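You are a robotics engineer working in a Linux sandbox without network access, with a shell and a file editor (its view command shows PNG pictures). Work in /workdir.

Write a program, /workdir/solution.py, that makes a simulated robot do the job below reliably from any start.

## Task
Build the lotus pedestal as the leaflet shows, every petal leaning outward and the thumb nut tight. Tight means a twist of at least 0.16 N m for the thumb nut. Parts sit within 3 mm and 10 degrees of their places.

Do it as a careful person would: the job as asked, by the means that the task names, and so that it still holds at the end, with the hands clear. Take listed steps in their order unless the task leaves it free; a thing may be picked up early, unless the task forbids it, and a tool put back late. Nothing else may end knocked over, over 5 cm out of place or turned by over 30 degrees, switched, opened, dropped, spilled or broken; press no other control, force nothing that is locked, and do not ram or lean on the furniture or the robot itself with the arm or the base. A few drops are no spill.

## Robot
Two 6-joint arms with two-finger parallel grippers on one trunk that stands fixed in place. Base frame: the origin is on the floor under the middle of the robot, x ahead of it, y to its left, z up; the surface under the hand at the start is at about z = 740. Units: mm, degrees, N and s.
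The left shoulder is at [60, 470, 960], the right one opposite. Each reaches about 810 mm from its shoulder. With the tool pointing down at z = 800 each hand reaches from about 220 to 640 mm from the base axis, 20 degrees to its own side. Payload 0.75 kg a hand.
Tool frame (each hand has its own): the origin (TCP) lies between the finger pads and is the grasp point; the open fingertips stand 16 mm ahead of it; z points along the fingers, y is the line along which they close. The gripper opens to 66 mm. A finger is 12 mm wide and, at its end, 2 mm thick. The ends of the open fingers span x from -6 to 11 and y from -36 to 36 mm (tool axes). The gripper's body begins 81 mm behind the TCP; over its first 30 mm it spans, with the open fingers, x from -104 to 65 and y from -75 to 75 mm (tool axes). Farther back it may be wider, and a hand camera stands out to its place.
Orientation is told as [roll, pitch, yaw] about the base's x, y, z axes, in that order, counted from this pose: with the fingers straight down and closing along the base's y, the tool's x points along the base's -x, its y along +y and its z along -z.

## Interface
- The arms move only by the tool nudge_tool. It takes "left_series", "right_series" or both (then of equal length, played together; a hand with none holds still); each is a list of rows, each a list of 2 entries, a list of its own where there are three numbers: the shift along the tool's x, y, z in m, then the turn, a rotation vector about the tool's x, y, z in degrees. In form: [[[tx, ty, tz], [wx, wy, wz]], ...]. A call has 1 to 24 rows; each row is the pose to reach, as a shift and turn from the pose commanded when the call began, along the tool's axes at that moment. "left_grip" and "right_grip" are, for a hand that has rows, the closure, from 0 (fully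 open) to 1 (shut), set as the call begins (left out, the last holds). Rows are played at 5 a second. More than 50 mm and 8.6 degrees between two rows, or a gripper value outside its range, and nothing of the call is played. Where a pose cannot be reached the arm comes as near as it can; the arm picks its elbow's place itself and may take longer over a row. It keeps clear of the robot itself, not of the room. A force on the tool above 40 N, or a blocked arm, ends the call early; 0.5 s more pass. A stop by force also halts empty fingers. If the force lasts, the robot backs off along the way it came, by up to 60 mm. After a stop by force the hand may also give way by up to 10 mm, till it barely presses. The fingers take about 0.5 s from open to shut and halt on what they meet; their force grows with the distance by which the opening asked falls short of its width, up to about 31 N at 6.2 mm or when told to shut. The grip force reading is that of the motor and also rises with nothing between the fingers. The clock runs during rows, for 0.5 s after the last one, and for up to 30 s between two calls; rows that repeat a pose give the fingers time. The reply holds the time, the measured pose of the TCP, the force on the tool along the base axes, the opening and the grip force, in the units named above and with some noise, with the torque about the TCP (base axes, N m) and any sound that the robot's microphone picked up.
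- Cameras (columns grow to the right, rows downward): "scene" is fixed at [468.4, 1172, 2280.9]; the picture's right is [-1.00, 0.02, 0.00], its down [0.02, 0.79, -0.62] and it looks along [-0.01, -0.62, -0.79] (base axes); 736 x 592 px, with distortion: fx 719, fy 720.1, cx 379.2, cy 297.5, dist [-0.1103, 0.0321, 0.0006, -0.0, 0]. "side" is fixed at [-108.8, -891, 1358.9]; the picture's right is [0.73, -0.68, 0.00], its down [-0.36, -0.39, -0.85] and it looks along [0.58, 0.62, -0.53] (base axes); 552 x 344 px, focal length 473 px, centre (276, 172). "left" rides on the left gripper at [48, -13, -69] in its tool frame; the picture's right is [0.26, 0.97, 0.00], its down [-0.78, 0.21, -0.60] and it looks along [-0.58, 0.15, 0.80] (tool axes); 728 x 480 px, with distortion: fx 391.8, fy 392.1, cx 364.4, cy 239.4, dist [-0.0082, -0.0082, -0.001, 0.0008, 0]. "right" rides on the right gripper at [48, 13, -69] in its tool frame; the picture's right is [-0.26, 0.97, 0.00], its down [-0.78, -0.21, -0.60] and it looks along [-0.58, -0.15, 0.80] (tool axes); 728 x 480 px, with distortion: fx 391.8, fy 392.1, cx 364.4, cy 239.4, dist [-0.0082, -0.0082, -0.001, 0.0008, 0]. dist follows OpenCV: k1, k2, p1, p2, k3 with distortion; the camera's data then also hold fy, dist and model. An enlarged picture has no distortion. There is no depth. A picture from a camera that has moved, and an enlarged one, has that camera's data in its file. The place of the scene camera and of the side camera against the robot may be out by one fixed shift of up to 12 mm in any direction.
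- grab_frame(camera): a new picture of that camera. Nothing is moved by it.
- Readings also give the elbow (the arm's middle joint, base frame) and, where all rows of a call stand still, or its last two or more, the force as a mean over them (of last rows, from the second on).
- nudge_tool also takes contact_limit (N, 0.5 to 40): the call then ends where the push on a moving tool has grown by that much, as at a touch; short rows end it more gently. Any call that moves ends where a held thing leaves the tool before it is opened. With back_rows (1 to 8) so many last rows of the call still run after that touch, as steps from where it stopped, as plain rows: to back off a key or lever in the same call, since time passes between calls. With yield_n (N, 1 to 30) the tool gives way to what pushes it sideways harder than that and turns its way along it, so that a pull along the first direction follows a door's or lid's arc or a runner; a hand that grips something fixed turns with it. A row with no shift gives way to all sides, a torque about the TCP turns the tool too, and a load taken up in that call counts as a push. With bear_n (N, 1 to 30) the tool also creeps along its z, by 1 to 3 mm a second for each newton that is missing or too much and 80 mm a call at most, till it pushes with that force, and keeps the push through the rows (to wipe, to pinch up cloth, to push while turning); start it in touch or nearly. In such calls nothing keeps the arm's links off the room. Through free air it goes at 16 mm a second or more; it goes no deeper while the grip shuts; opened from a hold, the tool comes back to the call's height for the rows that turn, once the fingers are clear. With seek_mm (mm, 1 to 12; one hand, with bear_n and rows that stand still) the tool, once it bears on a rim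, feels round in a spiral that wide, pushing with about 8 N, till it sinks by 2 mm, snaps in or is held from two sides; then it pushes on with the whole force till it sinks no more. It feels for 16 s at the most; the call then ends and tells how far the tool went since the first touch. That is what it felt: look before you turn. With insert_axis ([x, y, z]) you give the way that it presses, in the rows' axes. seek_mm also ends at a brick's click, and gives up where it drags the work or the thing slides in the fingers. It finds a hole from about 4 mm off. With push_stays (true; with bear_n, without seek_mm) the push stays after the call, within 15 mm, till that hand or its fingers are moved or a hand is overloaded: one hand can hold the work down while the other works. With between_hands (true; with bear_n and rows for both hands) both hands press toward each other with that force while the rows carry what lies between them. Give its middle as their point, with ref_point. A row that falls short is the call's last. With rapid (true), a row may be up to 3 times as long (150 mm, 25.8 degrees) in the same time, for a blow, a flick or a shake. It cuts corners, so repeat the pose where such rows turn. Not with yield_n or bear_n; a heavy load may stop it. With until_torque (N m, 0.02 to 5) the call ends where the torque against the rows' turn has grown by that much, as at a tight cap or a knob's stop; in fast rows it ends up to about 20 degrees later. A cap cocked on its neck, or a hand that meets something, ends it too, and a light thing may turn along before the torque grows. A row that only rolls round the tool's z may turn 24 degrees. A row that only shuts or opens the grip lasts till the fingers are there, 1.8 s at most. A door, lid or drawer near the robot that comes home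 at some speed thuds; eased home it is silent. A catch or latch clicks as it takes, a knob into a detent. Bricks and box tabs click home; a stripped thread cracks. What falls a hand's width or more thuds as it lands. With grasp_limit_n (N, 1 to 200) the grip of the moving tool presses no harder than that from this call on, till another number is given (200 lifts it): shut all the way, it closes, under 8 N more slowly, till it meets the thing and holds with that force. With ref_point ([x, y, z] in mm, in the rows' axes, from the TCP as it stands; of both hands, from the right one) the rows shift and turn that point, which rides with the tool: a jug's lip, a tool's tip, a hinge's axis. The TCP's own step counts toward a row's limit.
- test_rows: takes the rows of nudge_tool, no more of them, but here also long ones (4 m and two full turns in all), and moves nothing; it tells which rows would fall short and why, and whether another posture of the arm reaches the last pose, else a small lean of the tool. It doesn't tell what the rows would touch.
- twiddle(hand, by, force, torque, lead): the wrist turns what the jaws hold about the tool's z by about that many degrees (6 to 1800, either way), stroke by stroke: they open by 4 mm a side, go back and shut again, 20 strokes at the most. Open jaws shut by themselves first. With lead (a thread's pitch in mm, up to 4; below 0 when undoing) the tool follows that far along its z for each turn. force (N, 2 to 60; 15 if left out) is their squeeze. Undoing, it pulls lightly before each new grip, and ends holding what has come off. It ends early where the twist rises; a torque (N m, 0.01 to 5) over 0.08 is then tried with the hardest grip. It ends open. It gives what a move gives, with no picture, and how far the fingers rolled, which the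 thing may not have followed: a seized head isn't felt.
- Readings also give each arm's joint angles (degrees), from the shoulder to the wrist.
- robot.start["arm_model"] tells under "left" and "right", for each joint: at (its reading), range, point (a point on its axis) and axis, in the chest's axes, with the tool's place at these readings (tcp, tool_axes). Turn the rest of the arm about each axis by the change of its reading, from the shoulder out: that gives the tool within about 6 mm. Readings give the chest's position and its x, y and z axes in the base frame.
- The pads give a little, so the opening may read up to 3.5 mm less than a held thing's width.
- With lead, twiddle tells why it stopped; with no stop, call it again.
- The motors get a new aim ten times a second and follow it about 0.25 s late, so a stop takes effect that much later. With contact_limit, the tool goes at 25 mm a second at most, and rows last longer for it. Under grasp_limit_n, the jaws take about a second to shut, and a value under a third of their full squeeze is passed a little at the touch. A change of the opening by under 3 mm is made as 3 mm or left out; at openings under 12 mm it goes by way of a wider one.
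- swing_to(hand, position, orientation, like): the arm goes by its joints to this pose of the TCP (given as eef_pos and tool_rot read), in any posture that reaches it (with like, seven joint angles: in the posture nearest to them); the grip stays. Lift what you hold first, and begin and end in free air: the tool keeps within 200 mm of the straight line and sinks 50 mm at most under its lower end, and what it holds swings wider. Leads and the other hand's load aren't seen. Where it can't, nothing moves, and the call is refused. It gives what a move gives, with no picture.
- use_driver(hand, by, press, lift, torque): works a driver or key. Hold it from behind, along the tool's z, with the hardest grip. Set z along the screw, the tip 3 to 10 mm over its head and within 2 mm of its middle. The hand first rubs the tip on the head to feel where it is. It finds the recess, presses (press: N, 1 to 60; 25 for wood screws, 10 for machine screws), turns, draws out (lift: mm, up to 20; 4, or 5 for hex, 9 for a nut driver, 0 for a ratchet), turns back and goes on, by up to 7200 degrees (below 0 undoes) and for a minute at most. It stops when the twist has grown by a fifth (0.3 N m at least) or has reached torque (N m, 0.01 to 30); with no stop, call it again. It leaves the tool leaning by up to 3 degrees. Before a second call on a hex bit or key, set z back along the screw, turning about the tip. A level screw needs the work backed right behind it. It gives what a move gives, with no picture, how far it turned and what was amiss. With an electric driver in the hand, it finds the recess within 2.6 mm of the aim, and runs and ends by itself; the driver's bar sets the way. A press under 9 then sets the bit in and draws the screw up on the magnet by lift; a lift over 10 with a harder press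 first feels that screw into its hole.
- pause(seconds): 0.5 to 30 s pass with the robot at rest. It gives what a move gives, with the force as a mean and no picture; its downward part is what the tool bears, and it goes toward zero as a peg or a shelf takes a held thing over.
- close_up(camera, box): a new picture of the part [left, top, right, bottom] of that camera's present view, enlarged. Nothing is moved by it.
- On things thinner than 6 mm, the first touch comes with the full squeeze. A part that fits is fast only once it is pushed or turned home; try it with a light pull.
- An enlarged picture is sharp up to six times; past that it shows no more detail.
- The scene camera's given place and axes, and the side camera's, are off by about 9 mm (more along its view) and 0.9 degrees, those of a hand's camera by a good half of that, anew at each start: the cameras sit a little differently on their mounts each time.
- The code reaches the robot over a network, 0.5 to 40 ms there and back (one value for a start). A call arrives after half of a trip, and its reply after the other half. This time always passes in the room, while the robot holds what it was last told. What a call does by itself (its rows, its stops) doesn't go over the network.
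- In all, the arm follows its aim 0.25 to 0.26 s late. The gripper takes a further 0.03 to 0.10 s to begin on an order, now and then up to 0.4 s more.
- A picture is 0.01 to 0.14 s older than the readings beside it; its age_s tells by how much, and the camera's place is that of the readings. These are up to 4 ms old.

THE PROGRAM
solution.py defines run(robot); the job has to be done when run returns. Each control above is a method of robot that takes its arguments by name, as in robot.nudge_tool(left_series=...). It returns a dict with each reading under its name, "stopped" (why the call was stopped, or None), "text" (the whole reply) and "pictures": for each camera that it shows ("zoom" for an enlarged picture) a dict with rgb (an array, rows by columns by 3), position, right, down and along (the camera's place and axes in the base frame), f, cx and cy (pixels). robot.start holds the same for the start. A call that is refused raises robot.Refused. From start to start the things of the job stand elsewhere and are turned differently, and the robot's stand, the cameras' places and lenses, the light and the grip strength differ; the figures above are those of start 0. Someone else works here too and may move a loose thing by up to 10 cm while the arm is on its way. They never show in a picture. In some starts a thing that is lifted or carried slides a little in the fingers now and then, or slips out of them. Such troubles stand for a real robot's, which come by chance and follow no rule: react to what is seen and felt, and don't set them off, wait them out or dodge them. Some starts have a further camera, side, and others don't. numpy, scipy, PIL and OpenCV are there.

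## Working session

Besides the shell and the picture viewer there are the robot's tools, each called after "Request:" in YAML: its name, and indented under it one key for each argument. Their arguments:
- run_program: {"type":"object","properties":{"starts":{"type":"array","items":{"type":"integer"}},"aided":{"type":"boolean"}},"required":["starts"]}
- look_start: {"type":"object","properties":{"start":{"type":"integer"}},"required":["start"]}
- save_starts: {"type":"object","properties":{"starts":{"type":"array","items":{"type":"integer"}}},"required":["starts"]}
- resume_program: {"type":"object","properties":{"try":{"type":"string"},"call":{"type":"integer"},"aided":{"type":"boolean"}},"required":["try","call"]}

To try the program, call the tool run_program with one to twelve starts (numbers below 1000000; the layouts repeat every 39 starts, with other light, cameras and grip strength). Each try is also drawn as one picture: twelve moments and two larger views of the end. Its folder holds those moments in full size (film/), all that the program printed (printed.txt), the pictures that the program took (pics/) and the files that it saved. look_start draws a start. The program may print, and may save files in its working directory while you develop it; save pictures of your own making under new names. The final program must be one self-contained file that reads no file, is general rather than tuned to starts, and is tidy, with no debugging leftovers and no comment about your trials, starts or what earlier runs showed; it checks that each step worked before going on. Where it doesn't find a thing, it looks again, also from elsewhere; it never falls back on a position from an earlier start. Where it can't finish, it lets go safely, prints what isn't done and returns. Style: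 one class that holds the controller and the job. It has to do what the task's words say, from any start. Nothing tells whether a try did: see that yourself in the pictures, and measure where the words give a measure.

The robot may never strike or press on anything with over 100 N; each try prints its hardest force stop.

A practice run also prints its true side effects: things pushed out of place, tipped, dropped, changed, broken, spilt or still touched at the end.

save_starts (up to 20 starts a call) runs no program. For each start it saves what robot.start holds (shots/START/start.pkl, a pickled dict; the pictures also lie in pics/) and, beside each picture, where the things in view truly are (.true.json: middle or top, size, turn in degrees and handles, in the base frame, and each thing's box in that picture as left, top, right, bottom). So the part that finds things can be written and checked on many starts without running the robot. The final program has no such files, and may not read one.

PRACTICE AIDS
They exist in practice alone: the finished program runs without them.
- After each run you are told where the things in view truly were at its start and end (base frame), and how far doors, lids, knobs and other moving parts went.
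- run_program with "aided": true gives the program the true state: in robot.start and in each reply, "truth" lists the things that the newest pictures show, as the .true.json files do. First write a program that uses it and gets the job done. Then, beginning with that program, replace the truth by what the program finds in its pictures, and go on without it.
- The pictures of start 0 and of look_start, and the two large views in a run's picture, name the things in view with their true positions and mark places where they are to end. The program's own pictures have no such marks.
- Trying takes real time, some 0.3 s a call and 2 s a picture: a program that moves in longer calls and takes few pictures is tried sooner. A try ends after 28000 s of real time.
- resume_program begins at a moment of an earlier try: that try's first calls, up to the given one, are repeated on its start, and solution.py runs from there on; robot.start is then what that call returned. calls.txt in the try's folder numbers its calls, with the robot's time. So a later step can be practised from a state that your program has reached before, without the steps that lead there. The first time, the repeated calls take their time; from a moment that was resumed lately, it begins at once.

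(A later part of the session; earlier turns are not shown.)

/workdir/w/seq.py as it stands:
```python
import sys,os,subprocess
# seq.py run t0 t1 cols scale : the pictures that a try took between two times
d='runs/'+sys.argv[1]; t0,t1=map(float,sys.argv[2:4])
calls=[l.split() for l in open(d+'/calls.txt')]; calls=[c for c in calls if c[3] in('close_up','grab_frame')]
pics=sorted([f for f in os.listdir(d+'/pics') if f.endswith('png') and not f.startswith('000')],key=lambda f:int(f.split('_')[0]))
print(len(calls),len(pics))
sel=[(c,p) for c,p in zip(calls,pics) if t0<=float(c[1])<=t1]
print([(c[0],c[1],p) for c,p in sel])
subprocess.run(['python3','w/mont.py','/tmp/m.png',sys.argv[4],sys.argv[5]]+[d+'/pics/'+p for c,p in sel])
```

Request:
run_program:
  starts: [64,65,66,67,68,69,70,71,72,73,74,75]

```text
start 64: the program ran to its end; ended at 2064 s after 1311 calls; force stops 0; side effects: none; picture: runs/041_start64/film.png
truly, at the start (base frame, mm): pedestal base middle [400.0, 10.0, 844.0], turned -60.0 degrees; petal skirt middle [388.0, 190.0, 755.0], turned -95.0 degrees; ribbed bead middle [337.0, 500.0, 751.0], turned -119.0 degrees; flower plate middle [362.0, -162.0, 749.0], turned -89.0 degrees; wide petal ring middle [437.0, -283.0, 754.0], turned 177.0 degrees; narrow petal ring middle [447.0, 382.0, 753.0], turned -88.0 degrees; stamen collar middle [333.0, -288.0, 746.0], turned 104.0 degrees; seed pod middle [490.0, -494.0, 757.0], turned 172.0 degrees; large petal middle [441.0, 534.0, 746.0], turned 68.0 degrees; large petal middle [664.0, 294.0, 746.0], turned -30.0 degrees; large petal middle [422.0, 286.0, 746.0], turned -79.0 degrees; large petal middle [349.0, 342.0, 746.0], turned -25.0 degrees; large petal middle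 [664.0, 429.0, 746.0], turned 103.0 degrees; large petal middle [562.0, 560.0, 746.0], turned 80.0 degrees; small petal middle [287.0, -198.0, 746.0], turned 38.0 degrees; small petal middle [654.0, -285.0, 746.0], turned 111.0 degrees
truly, at the end (base frame, mm): pedestal base middle [374.0, -48.0, 844.0], turned 31.0 degrees; petal skirt middle [374.0, -49.0, 781.0], turned -47.0 degrees; ribbed bead middle [374.0, -49.0, 807.0], turned 155.0 degrees; flower plate middle [374.0, -49.0, 826.0], turned -16.0 degrees; wide petal ring middle [374.0, -49.0, 849.0], turned -29.0 degrees; narrow petal ring middle [374.0, -48.0, 876.0], turned -27.0 degrees; stamen collar middle [374.0, -49.0, 895.0], turned -62.0 degrees; seed pod middle [374.0, -49.0, 917.0], turned 127.0 degrees; large petal middle [422.0, -76.0, 872.0], turned -29.0 degrees; large petal middle [326.0, -22.0, 872.0], turned 151.0 degrees; large petal middle [373.0, 7.0, 872.0], turned 91.0 degrees; large petal middle [327.0, -77.0, 872.0], turned -149.0 degrees; large petal middle [422.0, -21.0, 872.0], turned 31.0 degrees; large petal middle [375.0, -104.0, 872.0], turned -89.0 degrees; small petal middle [337.0, -51.0, 896.0], turned -177.0 degrees; small petal middle [412.0, -47.0, 896.0], turned 3.0 degrees
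Setback at 761 s: the large petal slipped.
Setback at 1391 s: the small petal isn't where it was.
Setback at 1497 s: the small petal isn't where it was.
Built; the thumb nut took 0.26 N m.

start 65: the program ran to its end; ended at 591 s after 243 calls; force stops 0; side effects: lotus plate is still touched; picture: runs/041_start65/film.png
truly, at the start (base frame, mm): pedestal base middle [387.0, 8.0, 844.0], turned -173.0 degrees; petal skirt middle [334.0, 183.0, 755.0], turned -94.0 degrees; ribbed bead middle [448.0, 264.0, 751.0], turned 2.0 degrees; flower plate middle [411.0, -162.0, 748.0], turned -89.0 degrees; wide petal ring middle [400.0, -351.0, 754.0], turned 169.0 degrees; narrow petal ring middle [389.0, 343.0, 753.0], turned 165.0 degrees; stamen collar middle [356.0, -451.0, 746.0], turned -70.0 degrees; seed pod middle [296.0, -312.0, 757.0], turned -6.0 degrees; large petal middle [461.0, 372.0, 746.0], turned -162.0 degrees; large petal middle [368.0, 465.0, 746.0], turned 178.0 degrees; large petal middle [524.0, 274.0, 781.0], turned -180.0 degrees; large petal middle [660.0, 448.0, 746.0], turned 150.0 degrees; large petal middle [668.0, 286.0, 746.0], turned -54.0 degrees; large petal middle [467.0, 498.0, 746.0], turned -112.0 degrees; small petal middle [499.0, -516.0, 746.0], turned -168.0 degrees; small petal middle [428.0, -475.0, 746.0], turned 76.0 degrees
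truly, at the end (base frame, mm): pedestal base middle [386.0, 10.0, 844.0], turned -173.0 degrees; petal skirt middle [386.0, 9.0, 781.0], turned 79.0 degrees; ribbed bead middle [387.0, 10.0, 807.0], turned -151.0 degrees; flower plate middle [398.0, -400.0, 1002.0], turned -18.0 degrees; wide petal ring middle [400.0, -351.0, 754.0], turned 169.0 degrees; narrow petal ring middle [389.0, 343.0, 753.0], turned 165.0 degrees; stamen collar middle [356.0, -451.0, 746.0], turned -70.0 degrees; seed pod middle [296.0, -312.0, 757.0], turned -6.0 degrees; large petal middle [461.0, 372.0, 746.0], turned -162.0 degrees; large petal middle [368.0, 465.0, 746.0], turned 178.0 degrees; large petal middle [524.0, 274.0, 781.0], turned -180.0 degrees; large petal middle [660.0, 448.0, 746.0], turned 150.0 degrees; large petal middle [668.0, 286.0, 746.0], turned -54.0 degrees; large petal middle [467.0, 498.0, 746.0], turned -112.0 degrees; small petal middle [499.0, -516.0, 746.0], turned -168.0 degrees; small petal middle [428.0, -475.0, 746.0], turned 76.0 degrees
Setback at 175 s: the petal skirt isn't where it was.
Setback at 188 s: the petal skirt isn't where it was.
Setback at 440 s: a rack has been moved.
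Setback at 487 s: the flower plate isn't where it was.
Setback at 507 s: the flower plate can be neither gripped nor pushed free.
Setback at 519 s: the flower plate can be neither gripped nor pushed free.
Setback at 535 s: the flower plate can be neither gripped nor pushed free.
Setback at 566 s: there is no place to lay the flower plate down.
Setback at 568 s: there is no place to lay the flower plate down.
Setback at 570 s: there is no place to lay the flower plate down.
Setback at 571 s: there is no place to lay the flower plate down.
Setback at 572 s: there is no place to lay the flower plate down.
Setback at 573 s: there is no place to lay the flower plate down.
Setback at 574 s: there is no place to lay the flower plate down.
Setback at 576 s: there is no place to lay the flower plate down.
Setback at 576 s: there is no place to lay the flower plate down.
Setback at 578 s: there is no place to lay the flower plate down.
Setback at 578 s: there is no place to lay the flower plate down.
Setback at 580 s: there is no place to lay the flower plate down.
Gave up: there is no place to lay the flower plate down.
Not done: 1 x flower plate not fitted, 1 x wide petal ring not fitted, 6 x large petal not fitted, 1 x narrow petal ring not fitted, 1 x stamen collar not fitted, 6 x small petal not fitted, 1 x seed pod not fitted, 1 x thumb nut not fitted, thumb nut not tight.

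start 66: the program ran to its end; ended at 2498 s after 1324 calls; force stops 0; side effects: lotus large on the floor; lotus large on the floor; picture: runs/041_start66/film.png
truly, at the start (base frame, mm): pedestal base middle [400.0, 110.0, 844.0], turned -60.0 degrees; petal skirt middle [403.0, 290.0, 755.0], turned -90.0 degrees; ribbed bead middle [434.0, 456.0, 751.0], turned 163.0 degrees; flower plate middle [418.0, -105.0, 748.0], turned -95.0 degrees; wide petal ring middle [416.0, -219.0, 754.0], turned -90.0 degrees; narrow petal ring middle [367.0, 555.0, 753.0], turned -1.0 degrees; stamen collar middle [319.0, -94.0, 746.0], turned 0.0 degrees; seed pod middle [340.0, -370.0, 757.0], turned -89.0 degrees; large petal middle [660.0, 371.0, 752.0], turned -179.0 degrees; large petal middle [350.0, 432.0, 746.0], turned 97.0 degrees; large petal middle [582.0, 643.0, 746.0], turned 16.0 degrees; large petal middle [447.0, 616.0, 746.0], turned 164.0 degrees; large petal middle [614.0, 469.0, 764.0], turned -151.0 degrees; large petal middle [290.0, 290.0, 746.0], turned 107.0 degrees; small petal middle [633.0, -339.0, 746.0], turned -11.0 degrees; small petal middle [587.0, -112.0, 747.0], turned 79.0 degrees
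truly, at the end (base frame, mm): pedestal base middle [359.0, 16.0, 844.0], turned 90.0 degrees; petal skirt middle [360.0, 16.0, 781.0], turned 55.0 degrees; ribbed bead middle [360.0, 16.0, 807.0], turned -116.0 degrees; flower plate middle [359.0, 16.0, 826.0], turned -1.0 degrees; wide petal ring middle [359.0, 16.0, 849.0], turned -33.0 degrees; narrow petal ring middle [367.0, 555.0, 753.0], turned -1.0 degrees; stamen collar middle [319.0, -94.0, 746.0], turned 0.0 degrees; seed pod middle [340.0, -370.0, 757.0], turned -89.0 degrees; large petal middle [270.0, 185.0, 6.0], turned -8.0 degrees; large petal middle [362.0, 71.0, 872.0], turned 87.0 degrees; large petal middle [-160.0, 156.0, 52.0], turned 64.0 degrees; large petal middle [408.0, 41.0, 872.0], turned 27.0 degrees; large petal middle [313.0, 46.0, 872.0], turned 147.0 degrees; large petal middle [310.0, -10.0, 872.0], turned -153.0 degrees; small petal middle [633.0, -339.0, 746.0], turned -11.0 degrees; small petal middle [587.0, -112.0, 747.0], turned 79.0 degrees
Setback at 326 s: the grip on the large petal failed.
Setback at 422 s: the grip on the large petal failed.
Setback at 446 s: the large petal slipped.
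Setback at 469 s: the grip on the large petal failed.
Setback at 494 s: the large petal slipped.
Setback at 750 s: the large petal slipped.
Setback at 802 s: the large petal slipped.
Setback at 1005 s: the large petal isn't where it was.
Setback at 1066 s: no large petal is to be seen.
Setback at 1148 s: no large petal is to be seen.
Setback at 1232 s: no large petal is to be seen.
Setback at 1319 s: no large petal is to be seen.
Setback at 1399 s: no large petal is to be seen.
Setback at 1476 s: no large petal is to be seen.
Setback at 1550 s: no large petal is to be seen.
Setback at 1621 s: no large petal is to be seen.
Setback at 1706 s: no large petal is to be seen.
Setback at 1790 s: no large petal is to be seen.
Setback at 1873 s: no large petal is to be seen.
Setback at 1948 s: no large petal is to be seen.
Setback at 2016 s: no large petal is to be seen.
Setback at 2083 s: no large petal is to be seen.
Setback at 2158 s: no large petal is to be seen.
Setback at 2240 s: no large petal is to be seen.
Setback at 2312 s: no large petal is to be seen.
Setback at 2391 s: no large petal is to be seen.
Gave up: no large petal is to be seen.
Not done: 2 x large petal not fitted, 1 x narrow petal ring not fitted, 1 x stamen collar not fitted, 6 x small petal not fitted, 1 x seed pod not fitted, 1 x thumb nut not fitted, thumb nut not tight.

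start 67: the program ran to its end; ended at 1663 s after 1072 calls; force stops 0; side effects: none; picture: runs/041_start67/film.png
truly, at the start (base frame, mm): pedestal base middle [370.0, 60.0, 844.0], turned -12.0 degrees; petal skirt middle [405.0, 248.0, 755.0], turned -89.0 degrees; ribbed bead middle [293.0, 276.0, 751.0], turned 90.0 degrees; flower plate middle [383.0, -104.0, 748.0], turned 85.0 degrees; wide petal ring middle [620.0, -447.0, 754.0], turned 70.0 degrees; narrow petal ring middle [373.0, 574.0, 753.0], turned -153.0 degrees; stamen collar middle [295.0, -116.0, 746.0], turned -52.0 degrees; seed pod middle [427.0, -324.0, 757.0], turned -48.0 degrees; large petal middle [361.0, 376.0, 746.0], turned 33.0 degrees; large petal middle [305.0, 502.0, 746.0], turned 111.0 degrees; large petal middle [524.0, 324.0, 781.0], turned 180.0 degrees; large petal middle [588.0, 633.0, 746.0], turned 37.0 degrees; large petal middle [439.0, 457.0, 746.0], turned 172.0 degrees; large petal middle [621.0, 314.0, 764.0], turned -157.0 degrees; small petal middle [286.0, -310.0, 746.0], turned 95.0 degrees; small petal middle [476.0, -497.0, 746.0], turned 167.0 degrees
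truly, at the end (base frame, mm): pedestal base middle [340.0, -28.0, 844.0], turned 57.0 degrees; petal skirt middle [340.0, -28.0, 781.0], turned 171.0 degrees; ribbed bead middle [340.0, -27.0, 807.0], turned 30.0 degrees; flower plate middle [340.0, -27.0, 826.0], turned 123.0 degrees; wide petal ring middle [340.0, -28.0, 849.0], turned -128.0 degrees; narrow petal ring middle [340.0, -28.0, 876.0], turned -60.0 degrees; stamen collar middle [340.0, -28.0, 895.0], turned 68.0 degrees; seed pod middle [340.0, -27.0, 917.0], turned -34.0 degrees; large petal middle [395.0, -35.0, 872.0], turned -8.0 degrees; large petal middle [361.0, -79.0, 872.0], turned -68.0 degrees; large petal middle [320.0, 24.0, 872.0], turned 112.0 degrees; large petal middle [306.0, -71.0, 872.0], turned -128.0 degrees; large petal middle [285.0, -20.0, 872.0], turned 172.0 degrees; large petal middle [374.0, 16.0, 872.0], turned 52.0 degrees; small petal middle [373.0, -9.0, 896.0], turned 30.0 degrees; small petal middle [340.0, -65.0, 896.0], turned -90.0 degrees
Setback at 509 s: the large petal isn't where it was.
Built; the thumb nut took 0.25 N m.

start 68: the program ran to its end; ended at 1631 s after 1084 calls; force stops 0; side effects: none; picture: runs/041_start68/film.png
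truly, at the start (base frame, mm): pedestal base middle [450.0, -40.0, 844.0], turned -60.0 degrees; petal skirt middle [462.0, 149.0, 755.0], turned -92.0 degrees; ribbed bead middle [335.0, 186.0, 751.0], turned -44.0 degrees; flower plate middle [440.0, -220.0, 748.0], turned -93.0 degrees; wide petal ring middle [486.0, -393.0, 754.0], turned 179.0 degrees; narrow petal ring middle [383.0, 452.0, 753.0], turned -75.0 degrees; stamen collar middle [367.0, -454.0, 746.0], turned -105.0 degrees; seed pod middle [363.0, -340.0, 757.0], turned -18.0 degrees; large petal middle [696.0, 476.0, 746.0], turned 2.0 degrees; large petal middle [580.0, 384.0, 764.0], turned -35.0 degrees; large petal middle [488.0, 322.0, 746.0], turned 105.0 degrees; large petal middle [387.0, 293.0, 746.0], turned -159.0 degrees; large petal middle [723.0, 258.0, 746.0], turned 120.0 degrees; large petal middle [678.0, 382.0, 764.0], turned -144.0 degrees; small petal middle [718.0, -346.0, 746.0], turned 135.0 degrees; small petal middle [563.0, -482.0, 746.0], turned -158.0 degrees
truly, at the end (base frame, mm): pedestal base middle [393.0, -58.0, 844.0], turned -18.0 degrees; petal skirt middle [393.0, -58.0, 781.0], turned -29.0 degrees; ribbed bead middle [392.0, -58.0, 807.0], turned 80.0 degrees; flower plate middle [393.0, -58.0, 826.0], turned 24.0 degrees; wide petal ring middle [393.0, -58.0, 849.0], turned -78.0 degrees; narrow petal ring middle [393.0, -58.0, 876.0], turned 103.0 degrees; stamen collar middle [393.0, -58.0, 895.0], turned 67.0 degrees; seed pod middle [393.0, -58.0, 917.0], turned -82.0 degrees; large petal middle [381.0, -3.0, 872.0], turned 102.0 degrees; large petal middle [340.0, -40.0, 872.0], turned 162.0 degrees; large petal middle [352.0, -95.0, 872.0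], turned -138.0 degrees; large petal middle [404.0, -112.0, 872.0], turned -78.0 degrees; large petal middle [446.0, -75.0, 872.0], turned -18.0 degrees; large petal middle [434.0, -20.0, 872.0], turned 42.0 degrees; small petal middle [429.0, -49.0, 896.0], turned 13.0 degrees; small petal middle [368.0, -30.0, 896.0], turned 133.0 degrees
Built; the thumb nut took 0.25 N m.

start 69: the program ran to its end; ended at 1845 s after 1162 calls; force stops 0; side effects: none; picture: runs/041_start69/film.png
truly, at the start (base frame, mm): pedestal base middle [400.0, -90.0, 844.0], turned -60.0 degrees; petal skirt middle [372.0, 94.0, 755.0], turned -96.0 degrees; ribbed bead middle [334.0, 242.0, 751.0], turned 95.0 degrees; flower plate middle [382.0, -266.0, 748.0], turned -82.0 degrees; wide petal ring middle [442.0, -399.0, 754.0], turned -14.0 degrees; narrow petal ring middle [414.0, 242.0, 753.0], turned -7.0 degrees; stamen collar middle [331.0, -578.0, 746.0], turned 73.0 degrees; seed pod middle [452.0, -572.0, 757.0], turned -48.0 degrees; large petal middle [532.0, 458.0, 746.0], turned 11.0 degrees; large petal middle [474.0, 293.0, 746.0], turned -110.0 degrees; large petal middle [669.0, 286.0, 746.0], turned -52.0 degrees; large petal middle [628.0, 476.0, 746.0], turned 63.0 degrees; large petal middle [659.0, 216.0, 746.0], turned 103.0 degrees; large petal middle [404.0, 429.0, 746.0], turned 116.0 degrees; small petal middle [342.0, -473.0, 746.0], turned -103.0 degrees; small petal middle [552.0, -413.0, 777.0], turned 179.0 degrees
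truly, at the end (base frame, mm): pedestal base middle [355.0, -78.0, 844.0], turned -13.0 degrees; petal skirt middle [355.0, -79.0, 781.0], turned -7.0 degrees; ribbed bead middle [355.0, -78.0, 807.0], turned -142.0 degrees; flower plate middle [355.0, -78.0, 826.0], turned -90.0 degrees; wide petal ring middle [355.0, -78.0, 849.0], turned -17.0 degrees; narrow petal ring middle [355.0, -78.0, 876.0], turned 168.0 degrees; stamen collar middle [355.0, -78.0, 895.0], turned -68.0 degrees; seed pod middle [355.0, -78.0, 917.0], turned -17.0 degrees; large petal middle [302.0, -62.0, 872.0], turned 163.0 degrees; large petal middle [342.0, -24.0, 872.0], turned 103.0 degrees; large petal middle [408.0, -95.0, 872.0], turned -17.0 degrees; large petal middle [315.0, -116.0, 872.0], turned -137.0 degrees; large petal middle [395.0, -40.0, 872.0], turned 43.0 degrees; large petal middle [368.0, -132.0, 872.0], turned -77.0 degrees; small petal middle [383.0, -104.0, 896.0], turned -42.0 degrees; small petal middle [391.0, -66.0, 896.0], turned 18.0 degrees
Setback at 688 s: the large petal isn't where it was.
Setback at 725 s: the large petal isn't where it was.
Setback at 839 s: the large petal isn't where it was.
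Setback at 1004 s: the narrow petal ring slipped.
Setback at 1241 s: the small petal isn't where it was.
Built; the thumb nut took 0.25 N m.

start 70: the program ran to its end; ended at 2391 s after 1421 calls; force stops 0; side effects: none; picture: runs/041_start70/film.png
truly, at the start (base frame, mm): pedestal base middle [400.0, 10.0, 844.0], turned -60.0 degrees; petal skirt middle [400.0, 185.0, 755.0], turned -90.0 degrees; ribbed bead middle [321.0, 295.0, 751.0], turned 49.0 degrees; flower plate middle [410.0, -160.0, 748.0], turned -90.0 degrees; wide petal ring middle [369.0, -267.0, 754.0], turned -89.0 degrees; narrow petal ring middle [323.0, 405.0, 753.0], turned -98.0 degrees; stamen collar middle [340.0, -377.0, 746.0], turned -21.0 degrees; seed pod middle [473.0, -476.0, 757.0], turned 157.0 degrees; large petal middle [332.0, 566.0, 746.0], turned 129.0 degrees; large petal middle [422.0, 457.0, 746.0], turned 19.0 degrees; large petal middle [446.0, 290.0, 746.0], turned -69.0 degrees; large petal middle [663.0, 387.0, 758.0], turned -2.0 degrees; large petal middle [557.0, 553.0, 746.0], turned -159.0 degrees; large petal middle [589.0, 274.0, 764.0], turned 76.0 degrees; small petal middle [312.0, -447.0, 746.0], turned -11.0 degrees; small petal middle [483.0, -213.0, 746.0], turned 126.0 degrees
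truly, at the end (base frame, mm): pedestal base middle [385.0, -35.0, 844.0], turned 117.0 degrees; petal skirt middle [385.0, -34.0, 781.0], turned -69.0 degrees; ribbed bead middle [385.0, -35.0, 807.0], turned -28.0 degrees; flower plate middle [385.0, -34.0, 826.0], turned 68.0 degrees; wide petal ring middle [385.0, -35.0, 849.0], turned 58.0 degrees; narrow petal ring middle [385.0, -35.0, 876.0], turned -3.0 degrees; stamen collar middle [385.0, -35.0, 895.0], turned -82.0 degrees; seed pod middle [473.0, -476.0, 757.0], turned 157.0 degrees; large petal middle [414.0, 12.0, 872.0], turned 58.0 degrees; large petal middle [410.0, -84.0, 872.0], turned -62.0 degrees; large petal middle [329.0, -32.0, 872.0], turned 178.0 degrees; large petal middle [359.0, 14.0, 872.0], turned 118.0 degrees; large petal middle [440.0, -37.0, 872.0], turned -2.0 degrees; large petal middle [355.0, -82.0, 872.0], turned -122.0 degrees; small petal middle [416.0, -56.0, 896.0], turned -33.0 degrees; small petal middle [382.0, -73.0, 896.0], turned -93.0 degrees
Setback at 834 s: the grip on the small petal failed.
Setback at 972 s: the small petal missed its slot.
Setback at 1141 s: the small petal slipped.
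Setback at 1250 s: the small petal isn't where it was.
Setback at 1615 s: the small petal isn't down in its slot.
Setback at 1671 s: no small petal is to be seen.
Setback at 1766 s: the small petal isn't where it was.
Setback at 1807 s: the small petal isn't where it was.
Setback at 1868 s: no small petal is to be seen.
Setback at 1947 s: the small petal isn't where it was.
Setback at 2010 s: no small petal is to be seen.
Setback at 2098 s: no small petal is to be seen.
Setback at 2210 s: the small petal isn't where it was.
Setback at 2275 s: no small petal is to be seen.
Gave up: no small petal is to be seen.
Not done: 1 x small petal not fitted, 1 x seed pod not fitted, 1 x thumb nut not fitted, thumb nut not tight.

start 71: the program ran to its end; ended at 1837 s after 1174 calls; force stops 0; side effects: none; picture: runs/041_start71/film.png
truly, at the start (base frame, mm): pedestal base middle [350.0, -90.0, 844.0], turned -60.0 degrees; petal skirt middle [360.0, 109.0, 755.0], turned -94.0 degrees; ribbed bead middle [451.0, 468.0, 751.0], turned 91.0 degrees; flower plate middle [353.0, -283.0, 748.0], turned -86.0 degrees; wide petal ring middle [285.0, -415.0, 754.0], turned -105.0 degrees; narrow petal ring middle [272.0, 440.0, 753.0], turned -144.0 degrees; stamen collar middle [390.0, -478.0, 746.0], turned -103.0 degrees; seed pod middle [486.0, -574.0, 757.0], turned -134.0 degrees; large petal middle [556.0, 450.0, 746.0], turned 86.0 degrees; large petal middle [443.0, 213.0, 758.0], turned 0.0 degrees; large petal middle [368.0, 235.0, 746.0], turned 21.0 degrees; large petal middle [293.0, 315.0, 746.0], turned -108.0 degrees; large petal middle [426.0, 363.0, 746.0], turned 63.0 degrees; large petal middle [568.0, 335.0, 764.0], turned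 -107.0 degrees; small petal middle [467.0, -347.0, 777.0], turned 174.0 degrees; small petal middle [600.0, -457.0, 746.0], turned -1.0 degrees
truly, at the end (base frame, mm): pedestal base middle [323.0, -93.0, 844.0], turned 162.0 degrees; petal skirt middle [323.0, -93.0, 781.0], turned 150.0 degrees; ribbed bead middle [323.0, -93.0, 807.0], turned -17.0 degrees; flower plate middle [323.0, -93.0, 826.0], turned -97.0 degrees; wide petal ring middle [323.0, -93.0, 849.0], turned -77.0 degrees; narrow petal ring middle [323.0, -93.0, 876.0], turned 101.0 degrees; stamen collar middle [323.0, -93.0, 895.0], turned 21.0 degrees; seed pod middle [323.0, -94.0, 917.0], turned -46.0 degrees; large petal middle [375.0, -110.0, 872.0], turned -17.0 degrees; large petal middle [335.0, -147.0, 872.0], turned -77.0 degrees; large petal middle [282.0, -130.0, 872.0], turned -137.0 degrees; large petal middle [270.0, -77.0, 872.0], turned 163.0 degrees; large petal middle [363.0, -56.0, 872.0], turned 43.0 degrees; large petal middle [310.0, -39.0, 872.0], turned 103.0 degrees; small petal middle [335.0, -58.0, 896.0], turned 71.0 degrees; small petal middle [348.0, -122.0, 896.0], turned -49.0 degrees
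Setback at 331 s: the grip on the large petal failed.
Setback at 354 s: the grip on the large petal failed.
Setback at 616 s: the grip on the large petal failed.
Setback at 897 s: the grip on the large petal failed.
Setback at 956 s: the slot is taken.
Setback at 1219 s: the small petal isn't where it was.
Setback at 1279 s: the grip on the small petal failed.
Setback at 1618 s: the thumb nut isn't where it was.
Built; the thumb nut took 0.27 N m.

start 72: the program ran to its end; ended at 1981 s after 1260 calls; force stops 0; side effects: none; picture: runs/041_start72/film.png
truly, at the start (base frame, mm): pedestal base middle [400.0, 60.0, 844.0], turned -60.0 degrees; petal skirt middle [343.0, 245.0, 755.0], turned 1.0 degrees; ribbed bead middle [459.0, 362.0, 751.0], turned -73.0 degrees; flower plate middle [356.0, -112.0, 748.0], turned -90.0 degrees; wide petal ring middle [394.0, -232.0, 754.0], turned -71.0 degrees; narrow petal ring middle [326.0, 364.0, 753.0], turned 100.0 degrees; stamen collar middle [272.0, -99.0, 746.0], turned 86.0 degrees; seed pod middle [352.0, -377.0, 757.0], turned 167.0 degrees; large petal middle [362.0, 474.0, 746.0], turned -21.0 degrees; large petal middle [480.0, 481.0, 746.0], turned 101.0 degrees; large petal middle [628.0, 382.0, 764.0], turned -163.0 degrees; large petal middle [603.0, 526.0, 746.0], turned 13.0 degrees; large petal middle [634.0, 605.0, 746.0], turned 71.0 degrees; large petal middle [459.0, 576.0, 746.0], turned -106.0 degrees; small petal middle [445.0, -356.0, 746.0], turned -2.0 degrees; small petal middle [661.0, -352.0, 746.0], turned -102.0 degrees
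truly, at the end (base frame, mm): pedestal base middle [351.0, -40.0, 844.0], turned -66.0 degrees; petal skirt middle [352.0, -40.0, 781.0], turned 175.0 degrees; ribbed bead middle [351.0, -40.0, 807.0], turned -124.0 degrees; flower plate middle [351.0, -40.0, 826.0], turned -144.0 degrees; wide petal ring middle [350.0, -40.0, 849.0], turned -5.0 degrees; narrow petal ring middle [351.0, -40.0, 876.0], turned 58.0 degrees; stamen collar middle [351.0, -41.0, 895.0], turned 110.0 degrees; seed pod middle [351.0, -40.0, 917.0], turned -130.0 degrees; large petal middle [318.0, -86.0, 872.0], turned -125.0 degrees; large petal middle [328.0, 10.0, 872.0], turned 115.0 degrees; large petal middle [373.0, -91.0, 872.0], turned -65.0 degrees; large petal middle [406.0, -46.0, 872.0], turned -5.0 degrees; large petal middle [383.0, 5.0, 872.0], turned 54.0 degrees; large petal middle [295.0, -36.0, 872.0], turned 175.0 degrees; small petal middle [318.0, -58.0, 896.0], turned -152.0 degrees; small petal middle [384.0, -22.0, 896.0], turned 28.0 degrees
Setback at 384 s: the grip on the large petal failed.
Setback at 470 s: the grip on the large petal failed.
Setback at 751 s: the large petal slipped.
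Setback at 1609 s: the grip on the small petal failed.
Built; the thumb nut took 0.27 N m.

start 73: the program ran to its end; ended at 2101 s after 1347 calls; force stops 0; side effects: none; picture: runs/041_start73/film.png
truly, at the start (base frame, mm): pedestal base middle [383.0, 26.0, 844.0], turned 99.0 degrees; petal skirt middle [400.0, 185.0, 755.0], turned -90.0 degrees; ribbed bead middle [403.0, 307.0, 751.0], turned -105.0 degrees; flower plate middle [405.0, -140.0, 748.0], turned -107.0 degrees; wide petal ring middle [406.0, -300.0, 754.0], turned -96.0 degrees; narrow petal ring middle [375.0, 395.0, 753.0], turned -5.0 degrees; stamen collar middle [301.0, -131.0, 746.0], turned -45.0 degrees; seed pod middle [318.0, -423.0, 757.0], turned -174.0 degrees; large petal middle [526.0, 563.0, 746.0], turned 136.0 degrees; large petal middle [297.0, 328.0, 746.0], turned 122.0 degrees; large petal middle [476.0, 403.0, 746.0], turned -101.0 degrees; large petal middle [663.0, 290.0, 758.0], turned 2.0 degrees; large petal middle [663.0, 407.0, 746.0], turned -105.0 degrees; large petal middle [637.0, 567.0, 746.0], turned 45.0 degrees; small petal middle [675.0, -275.0, 746.0], turned -95.0 degrees; small petal middle [490.0, -239.0, 746.0], turned 9.0 degrees
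truly, at the end (base frame, mm): pedestal base middle [356.0, -30.0, 844.0], turned -112.0 degrees; petal skirt middle [356.0, -30.0, 781.0], turned -105.0 degrees; ribbed bead middle [356.0, -30.0, 807.0], turned 96.0 degrees; flower plate middle [356.0, -31.0, 826.0], turned 83.0 degrees; wide petal ring middle [356.0, -30.0, 849.0], turned 128.0 degrees; narrow petal ring middle [356.0, -30.0, 876.0], turned 8.0 degrees; stamen collar middle [356.0, -30.0, 895.0], turned 124.0 degrees; seed pod middle [355.0, -29.0, 917.0], turned 128.0 degrees; large petal middle [390.0, -74.0, 872.0], turned -52.0 degrees; large petal middle [410.0, -22.0, 872.0], turned 8.0 degrees; large petal middle [377.0, 21.0, 872.0], turned 68.0 degrees; large petal middle [301.0, -38.0, 872.0], turned -172.0 degrees; large petal middle [335.0, -82.0, 872.0], turned -112.0 degrees; large petal middle [321.0, 13.0, 872.0], turned 128.0 degrees; small petal middle [390.0, -44.0, 896.0], turned -22.0 degrees; small petal middle [385.0, -7.0, 896.0], turned 38.0 degrees
Setback at 188 s: the ribbed bead isn't where it was.
Setback at 195 s: the ribbed bead isn't where it was.
Setback at 718 s: the large petal slipped.
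Setback at 792 s: the large petal missed its slot.
Setback at 1158 s: the small petal isn't where it was.
Setback at 1182 s: the small petal slipped.
Setback at 1650 s: the small petal missed its slot.
Setback at 1740 s: the thumb nut isn't seen in the jaws.
Setback at 1745 s: the thumb nut isn't seen in the jaws.
Setback at 1750 s: the thumb nut isn't seen in the jaws.
Setback at 1776 s: the thumb nut isn't seen in the jaws.
Built; the thumb nut took 0.28 N m.

start 74: the program ran to its end; ended at 2699 s after 1583 calls; force stops 0; side effects: none; picture: runs/041_start74/film.png
truly, at the start (base frame, mm): pedestal base middle [413.0, 45.0, 844.0], turned 96.0 degrees; petal skirt middle [419.0, 263.0, 755.0], turned -7.0 degrees; ribbed bead middle [449.0, 411.0, 751.0], turned -67.0 degrees; flower plate middle [460.0, -110.0, 748.0], turned -90.0 degrees; wide petal ring middle [478.0, -221.0, 754.0], turned -86.0 degrees; narrow petal ring middle [359.0, 381.0, 753.0], turned -87.0 degrees; stamen collar middle [351.0, -326.0, 746.0], turned -76.0 degrees; seed pod middle [462.0, -328.0, 757.0], turned 151.0 degrees; large petal middle [710.0, 340.0, 746.0], turned 176.0 degrees; large petal middle [479.0, 632.0, 746.0], turned -166.0 degrees; large petal middle [524.0, 320.0, 758.0], turned 7.0 degrees; large petal middle [394.0, 542.0, 746.0], turned 66.0 degrees; large petal middle [696.0, 570.0, 746.0], turned 8.0 degrees; large petal middle [512.0, 486.0, 746.0], turned -84.0 degrees; small petal middle [572.0, -179.0, 752.0], turned -110.0 degrees; small petal middle [675.0, -440.0, 746.0], turned -45.0 degrees
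truly, at the end (base frame, mm): pedestal base middle [384.0, -51.0, 844.0], turned 71.0 degrees; petal skirt middle [384.0, -51.0, 781.0], turned 155.0 degrees; ribbed bead middle [385.0, -50.0, 807.0], turned 63.0 degrees; flower plate middle [384.0, -50.0, 826.0], turned -144.0 degrees; wide petal ring middle [384.0, -50.0, 849.0], turned -110.0 degrees; narrow petal ring middle [384.0, -51.0, 876.0], turned 132.0 degrees; stamen collar middle [384.0, -51.0, 895.0], turned 62.0 degrees; seed pod middle [511.0, -346.0, 757.0], turned -151.0 degrees; large petal middle [439.0, -41.0, 872.0], turned 10.0 degrees; large petal middle [349.0, -8.0, 872.0], turned 130.0 degrees; large petal middle [365.0, -102.0, 872.0], turned -110.0 degrees; large petal middle [330.0, -60.0, 872.0], turned -170.0 degrees; large petal middle [420.0, -93.0, 872.0], turned -50.0 degrees; large petal middle [403.0, 2.0, 872.0], turned 70.0 degrees; small petal middle [420.0, -62.0, 896.0], turned -18.0 degrees; small petal middle [411.0, -60.0, 906.0], turned 77.0 degrees
Setback at 210 s: the ribbed bead isn't seen in the jaws.
Setback at 215 s: the ribbed bead isn't seen in the jaws.
Setback at 220 s: the ribbed bead isn't seen in the jaws.
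Setback at 484 s: the large petal slipped.
Setback at 995 s: the small petal isn't where it was.
Setback at 1138 s: the small petal missed its slot.
Setback at 1228 s: the small petal slipped.
Setback at 1346 s: the small petal isn't where it was.
Setback at 1611 s: the small petal isn't where it was.
Setback at 1674 s: no small petal is to be seen.
Setback at 1763 s: the small petal isn't where it was.
Setback at 1830 s: no small petal is to be seen.
Setback at 1904 s: no small petal is to be seen.
Setback at 1967 s: no small petal is to be seen.
Setback at 2036 s: no small petal is to be seen.
Setback at 2145 s: the small petal isn't where it was.
Setback at 2174 s: the small petal isn't where it was.
Setback at 2277 s: the small petal isn't where it was.
Setback at 2342 s: no small petal is to be seen.
Setback at 2406 s: no small petal is to be seen.
Setback at 2472 s: no small petal is to be seen.
Setback at 2547 s: no small petal is to be seen.
Setback at 2610 s: no small petal is to be seen.
Gave up: no small petal is to be seen.
Not done: 1 x small petal not fitted, 1 x seed pod not fitted, 1 x thumb nut not fitted, thumb nut not tight.

start 75: the program ran to its end; ended at 2042 s after 1309 calls; force stops 0; side effects: none; picture: runs/041_start75/film.png
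truly, at the start (base frame, mm): pedestal base middle [427.0, 26.0, 844.0], turned -175.0 degrees; petal skirt middle [443.0, 262.0, 755.0], turned -91.0 degrees; ribbed bead middle [307.0, 187.0, 751.0], turned -61.0 degrees; flower plate middle [481.0, -155.0, 748.0], turned 179.0 degrees; wide petal ring middle [348.0, -231.0, 754.0], turned 45.0 degrees; narrow petal ring middle [401.0, 401.0, 753.0], turned -47.0 degrees; stamen collar middle [397.0, -352.0, 746.0], turned -54.0 degrees; seed pod middle [650.0, -455.0, 757.0], turned 77.0 degrees; large petal middle [470.0, 464.0, 746.0], turned 168.0 degrees; large petal middle [658.0, 620.0, 746.0], turned 2.0 degrees; large petal middle [535.0, 324.0, 757.0], turned -24.0 degrees; large petal middle [376.0, 510.0, 746.0], turned -89.0 degrees; large petal middle [702.0, 486.0, 749.0], turned -127.0 degrees; large petal middle [719.0, 367.0, 746.0], turned 79.0 degrees; small petal middle [515.0, -256.0, 746.0], turned -75.0 degrees; small petal middle [485.0, -384.0, 746.0], turned 0.0 degrees
truly, at the end (base frame, mm): pedestal base middle [393.0, -219.0, 844.0], turned -16.0 degrees; petal skirt middle [392.0, -219.0, 781.0], turned 20.0 degrees; ribbed bead middle [393.0, -220.0, 807.0], turned -72.0 degrees; flower plate middle [393.0, -219.0, 826.0], turned -34.0 degrees; wide petal ring middle [393.0, -219.0, 849.0], turned 163.0 degrees; narrow petal ring middle [393.0, -219.0, 876.0], turned -134.0 degrees; stamen collar middle [392.0, -219.0, 895.0], turned 163.0 degrees; seed pod middle [393.0, -219.0, 917.0], turned 93.0 degrees; large petal middle [406.0, -273.0, 872.0], turned -77.0 degrees; large petal middle [340.0, -203.0, 872.0], turned 163.0 degrees; large petal middle [446.0, -236.0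, 872.0], turned -17.0 degrees; large petal middle [433.0, -181.0, 872.0], turned 43.0 degrees; large petal middle [380.0, -165.0, 872.0], turned 103.0 degrees; large petal middle [353.0, -257.0, 872.0], turned -137.0 degrees; small petal middle [357.0, -230.0, 896.0], turned -164.0 degrees; small petal middle [420.0, -245.0, 896.0], turned -44.0 degrees
Setback at 209 s: the ribbed bead isn't seen in the jaws.
Setback at 231 s: the flower plate isn't where it was.
Setback at 237 s: the flower plate isn't where it was.
Setback at 640 s: the large petal isn't where it was.
Setback at 657 s: the large petal isn't where it was.
Setback at 688 s: the large petal slipped.
Setback at 1263 s: the grip on the small petal failed.
Setback at 1503 s: the small petal slipped.
Setback at 1612 s: the grip on the small petal failed.
Setback at 1751 s: the thumb nut isn't where it was.
Built; the thumb nut took 0.26 N m.
```

```bash
cd /workdir && g(){ python3 w/seq.py $1 $2 $3 $4 $5 >/dev/null; python3 -c "
import cv2,numpy as np
im=cv2.imread('/tmp/m.png'); cv2.imwrite('/tmp/$6.png',np.clip((im/255.)**0.7*255,0,255).astype(np.uint8))"; }; g 041_start65 478 570 5 0.5 a; g 041_start66 415 505 6 0.42 b; g 041_start66 735 815 6 0.42 b2; g 041_start70 1570 1620 5 0.5 c; g 041_start74 1095 1240 7 0.37 d; grep -n "def plan_hub_grasp" -A28 src/j_stack.py; grep -n "^PATIENCE\|^TIME_LIMIT" src/*.py
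```

```text
99:    def plan_hub_grasp(self, arm, thing):
100-        """The best grasp to put a round part on the post; else any, to lay it down better or to turn it over."""
101-        by_style = {}
102-        for tilt in (0, 15, 25, 35, 45, 52):
103-            for flip in (0, 180):
104-                grasps = hub_grasps(thing.kind, tilt, flip)
105-                clear = list(islice(self.clear_grasps(arm, thing, grasps), 4))
106-                if clear:
107-                    by_style[tilt, flip] = min(clear, key=lambda grasp: grasp.cost)
108-        for (tilt, _), grasp in by_style.items():
109-            if thing.kind is NUT:
110-                grasp.cost += tilt
111-            else:
112-                way = self.threading(arm, thing.kind, grasp.hold, grasp.width)
113-                grasp.cost += way.cost + (tilt / 60) ** 2 if way else 20 + tilt / 20
114-        if not by_style and thing.pose[2, 2] < 0.3:
115-            return self.plan_passing(arm, thing, upturned_grasps(thing.kind))
116-        return min(by_style.values(), key=lambda grasp: grasp.cost, default=None)
117-
118-    def aim_over_post(self, arm, way):
119-        """Holds the part just over the post, and measures it against the post with both cameras."""
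120-        load, watcher = arm.load, self.other(arm)
121-        hover = shift(Z * (POST_TOP + 14 - way.seat[2, 3])) @ self.base.pose @ way.seat
122-        need(self.bring(arm, hover @ inverse(load.hold)), "no way to the post")
123-        need(arm.load, f"the {load.kind.name} slipped")
124-        part = self.tool(arm) @ load.hold
125-        top = np.vstack([corners_of(load.kind, part), carry(self.base.pose, circle(45, POST_TOP - 90, 6))])
126-        views = [self.watch(watcher, top), self.look(arm, top)]
127-        seen = [self.true_view(view, self.built(), [(load.kind.shape, part)]) for view in views]
src/c_parts.py:174:PATIENCE, TIME_LIMIT = 20, 3600.0
```

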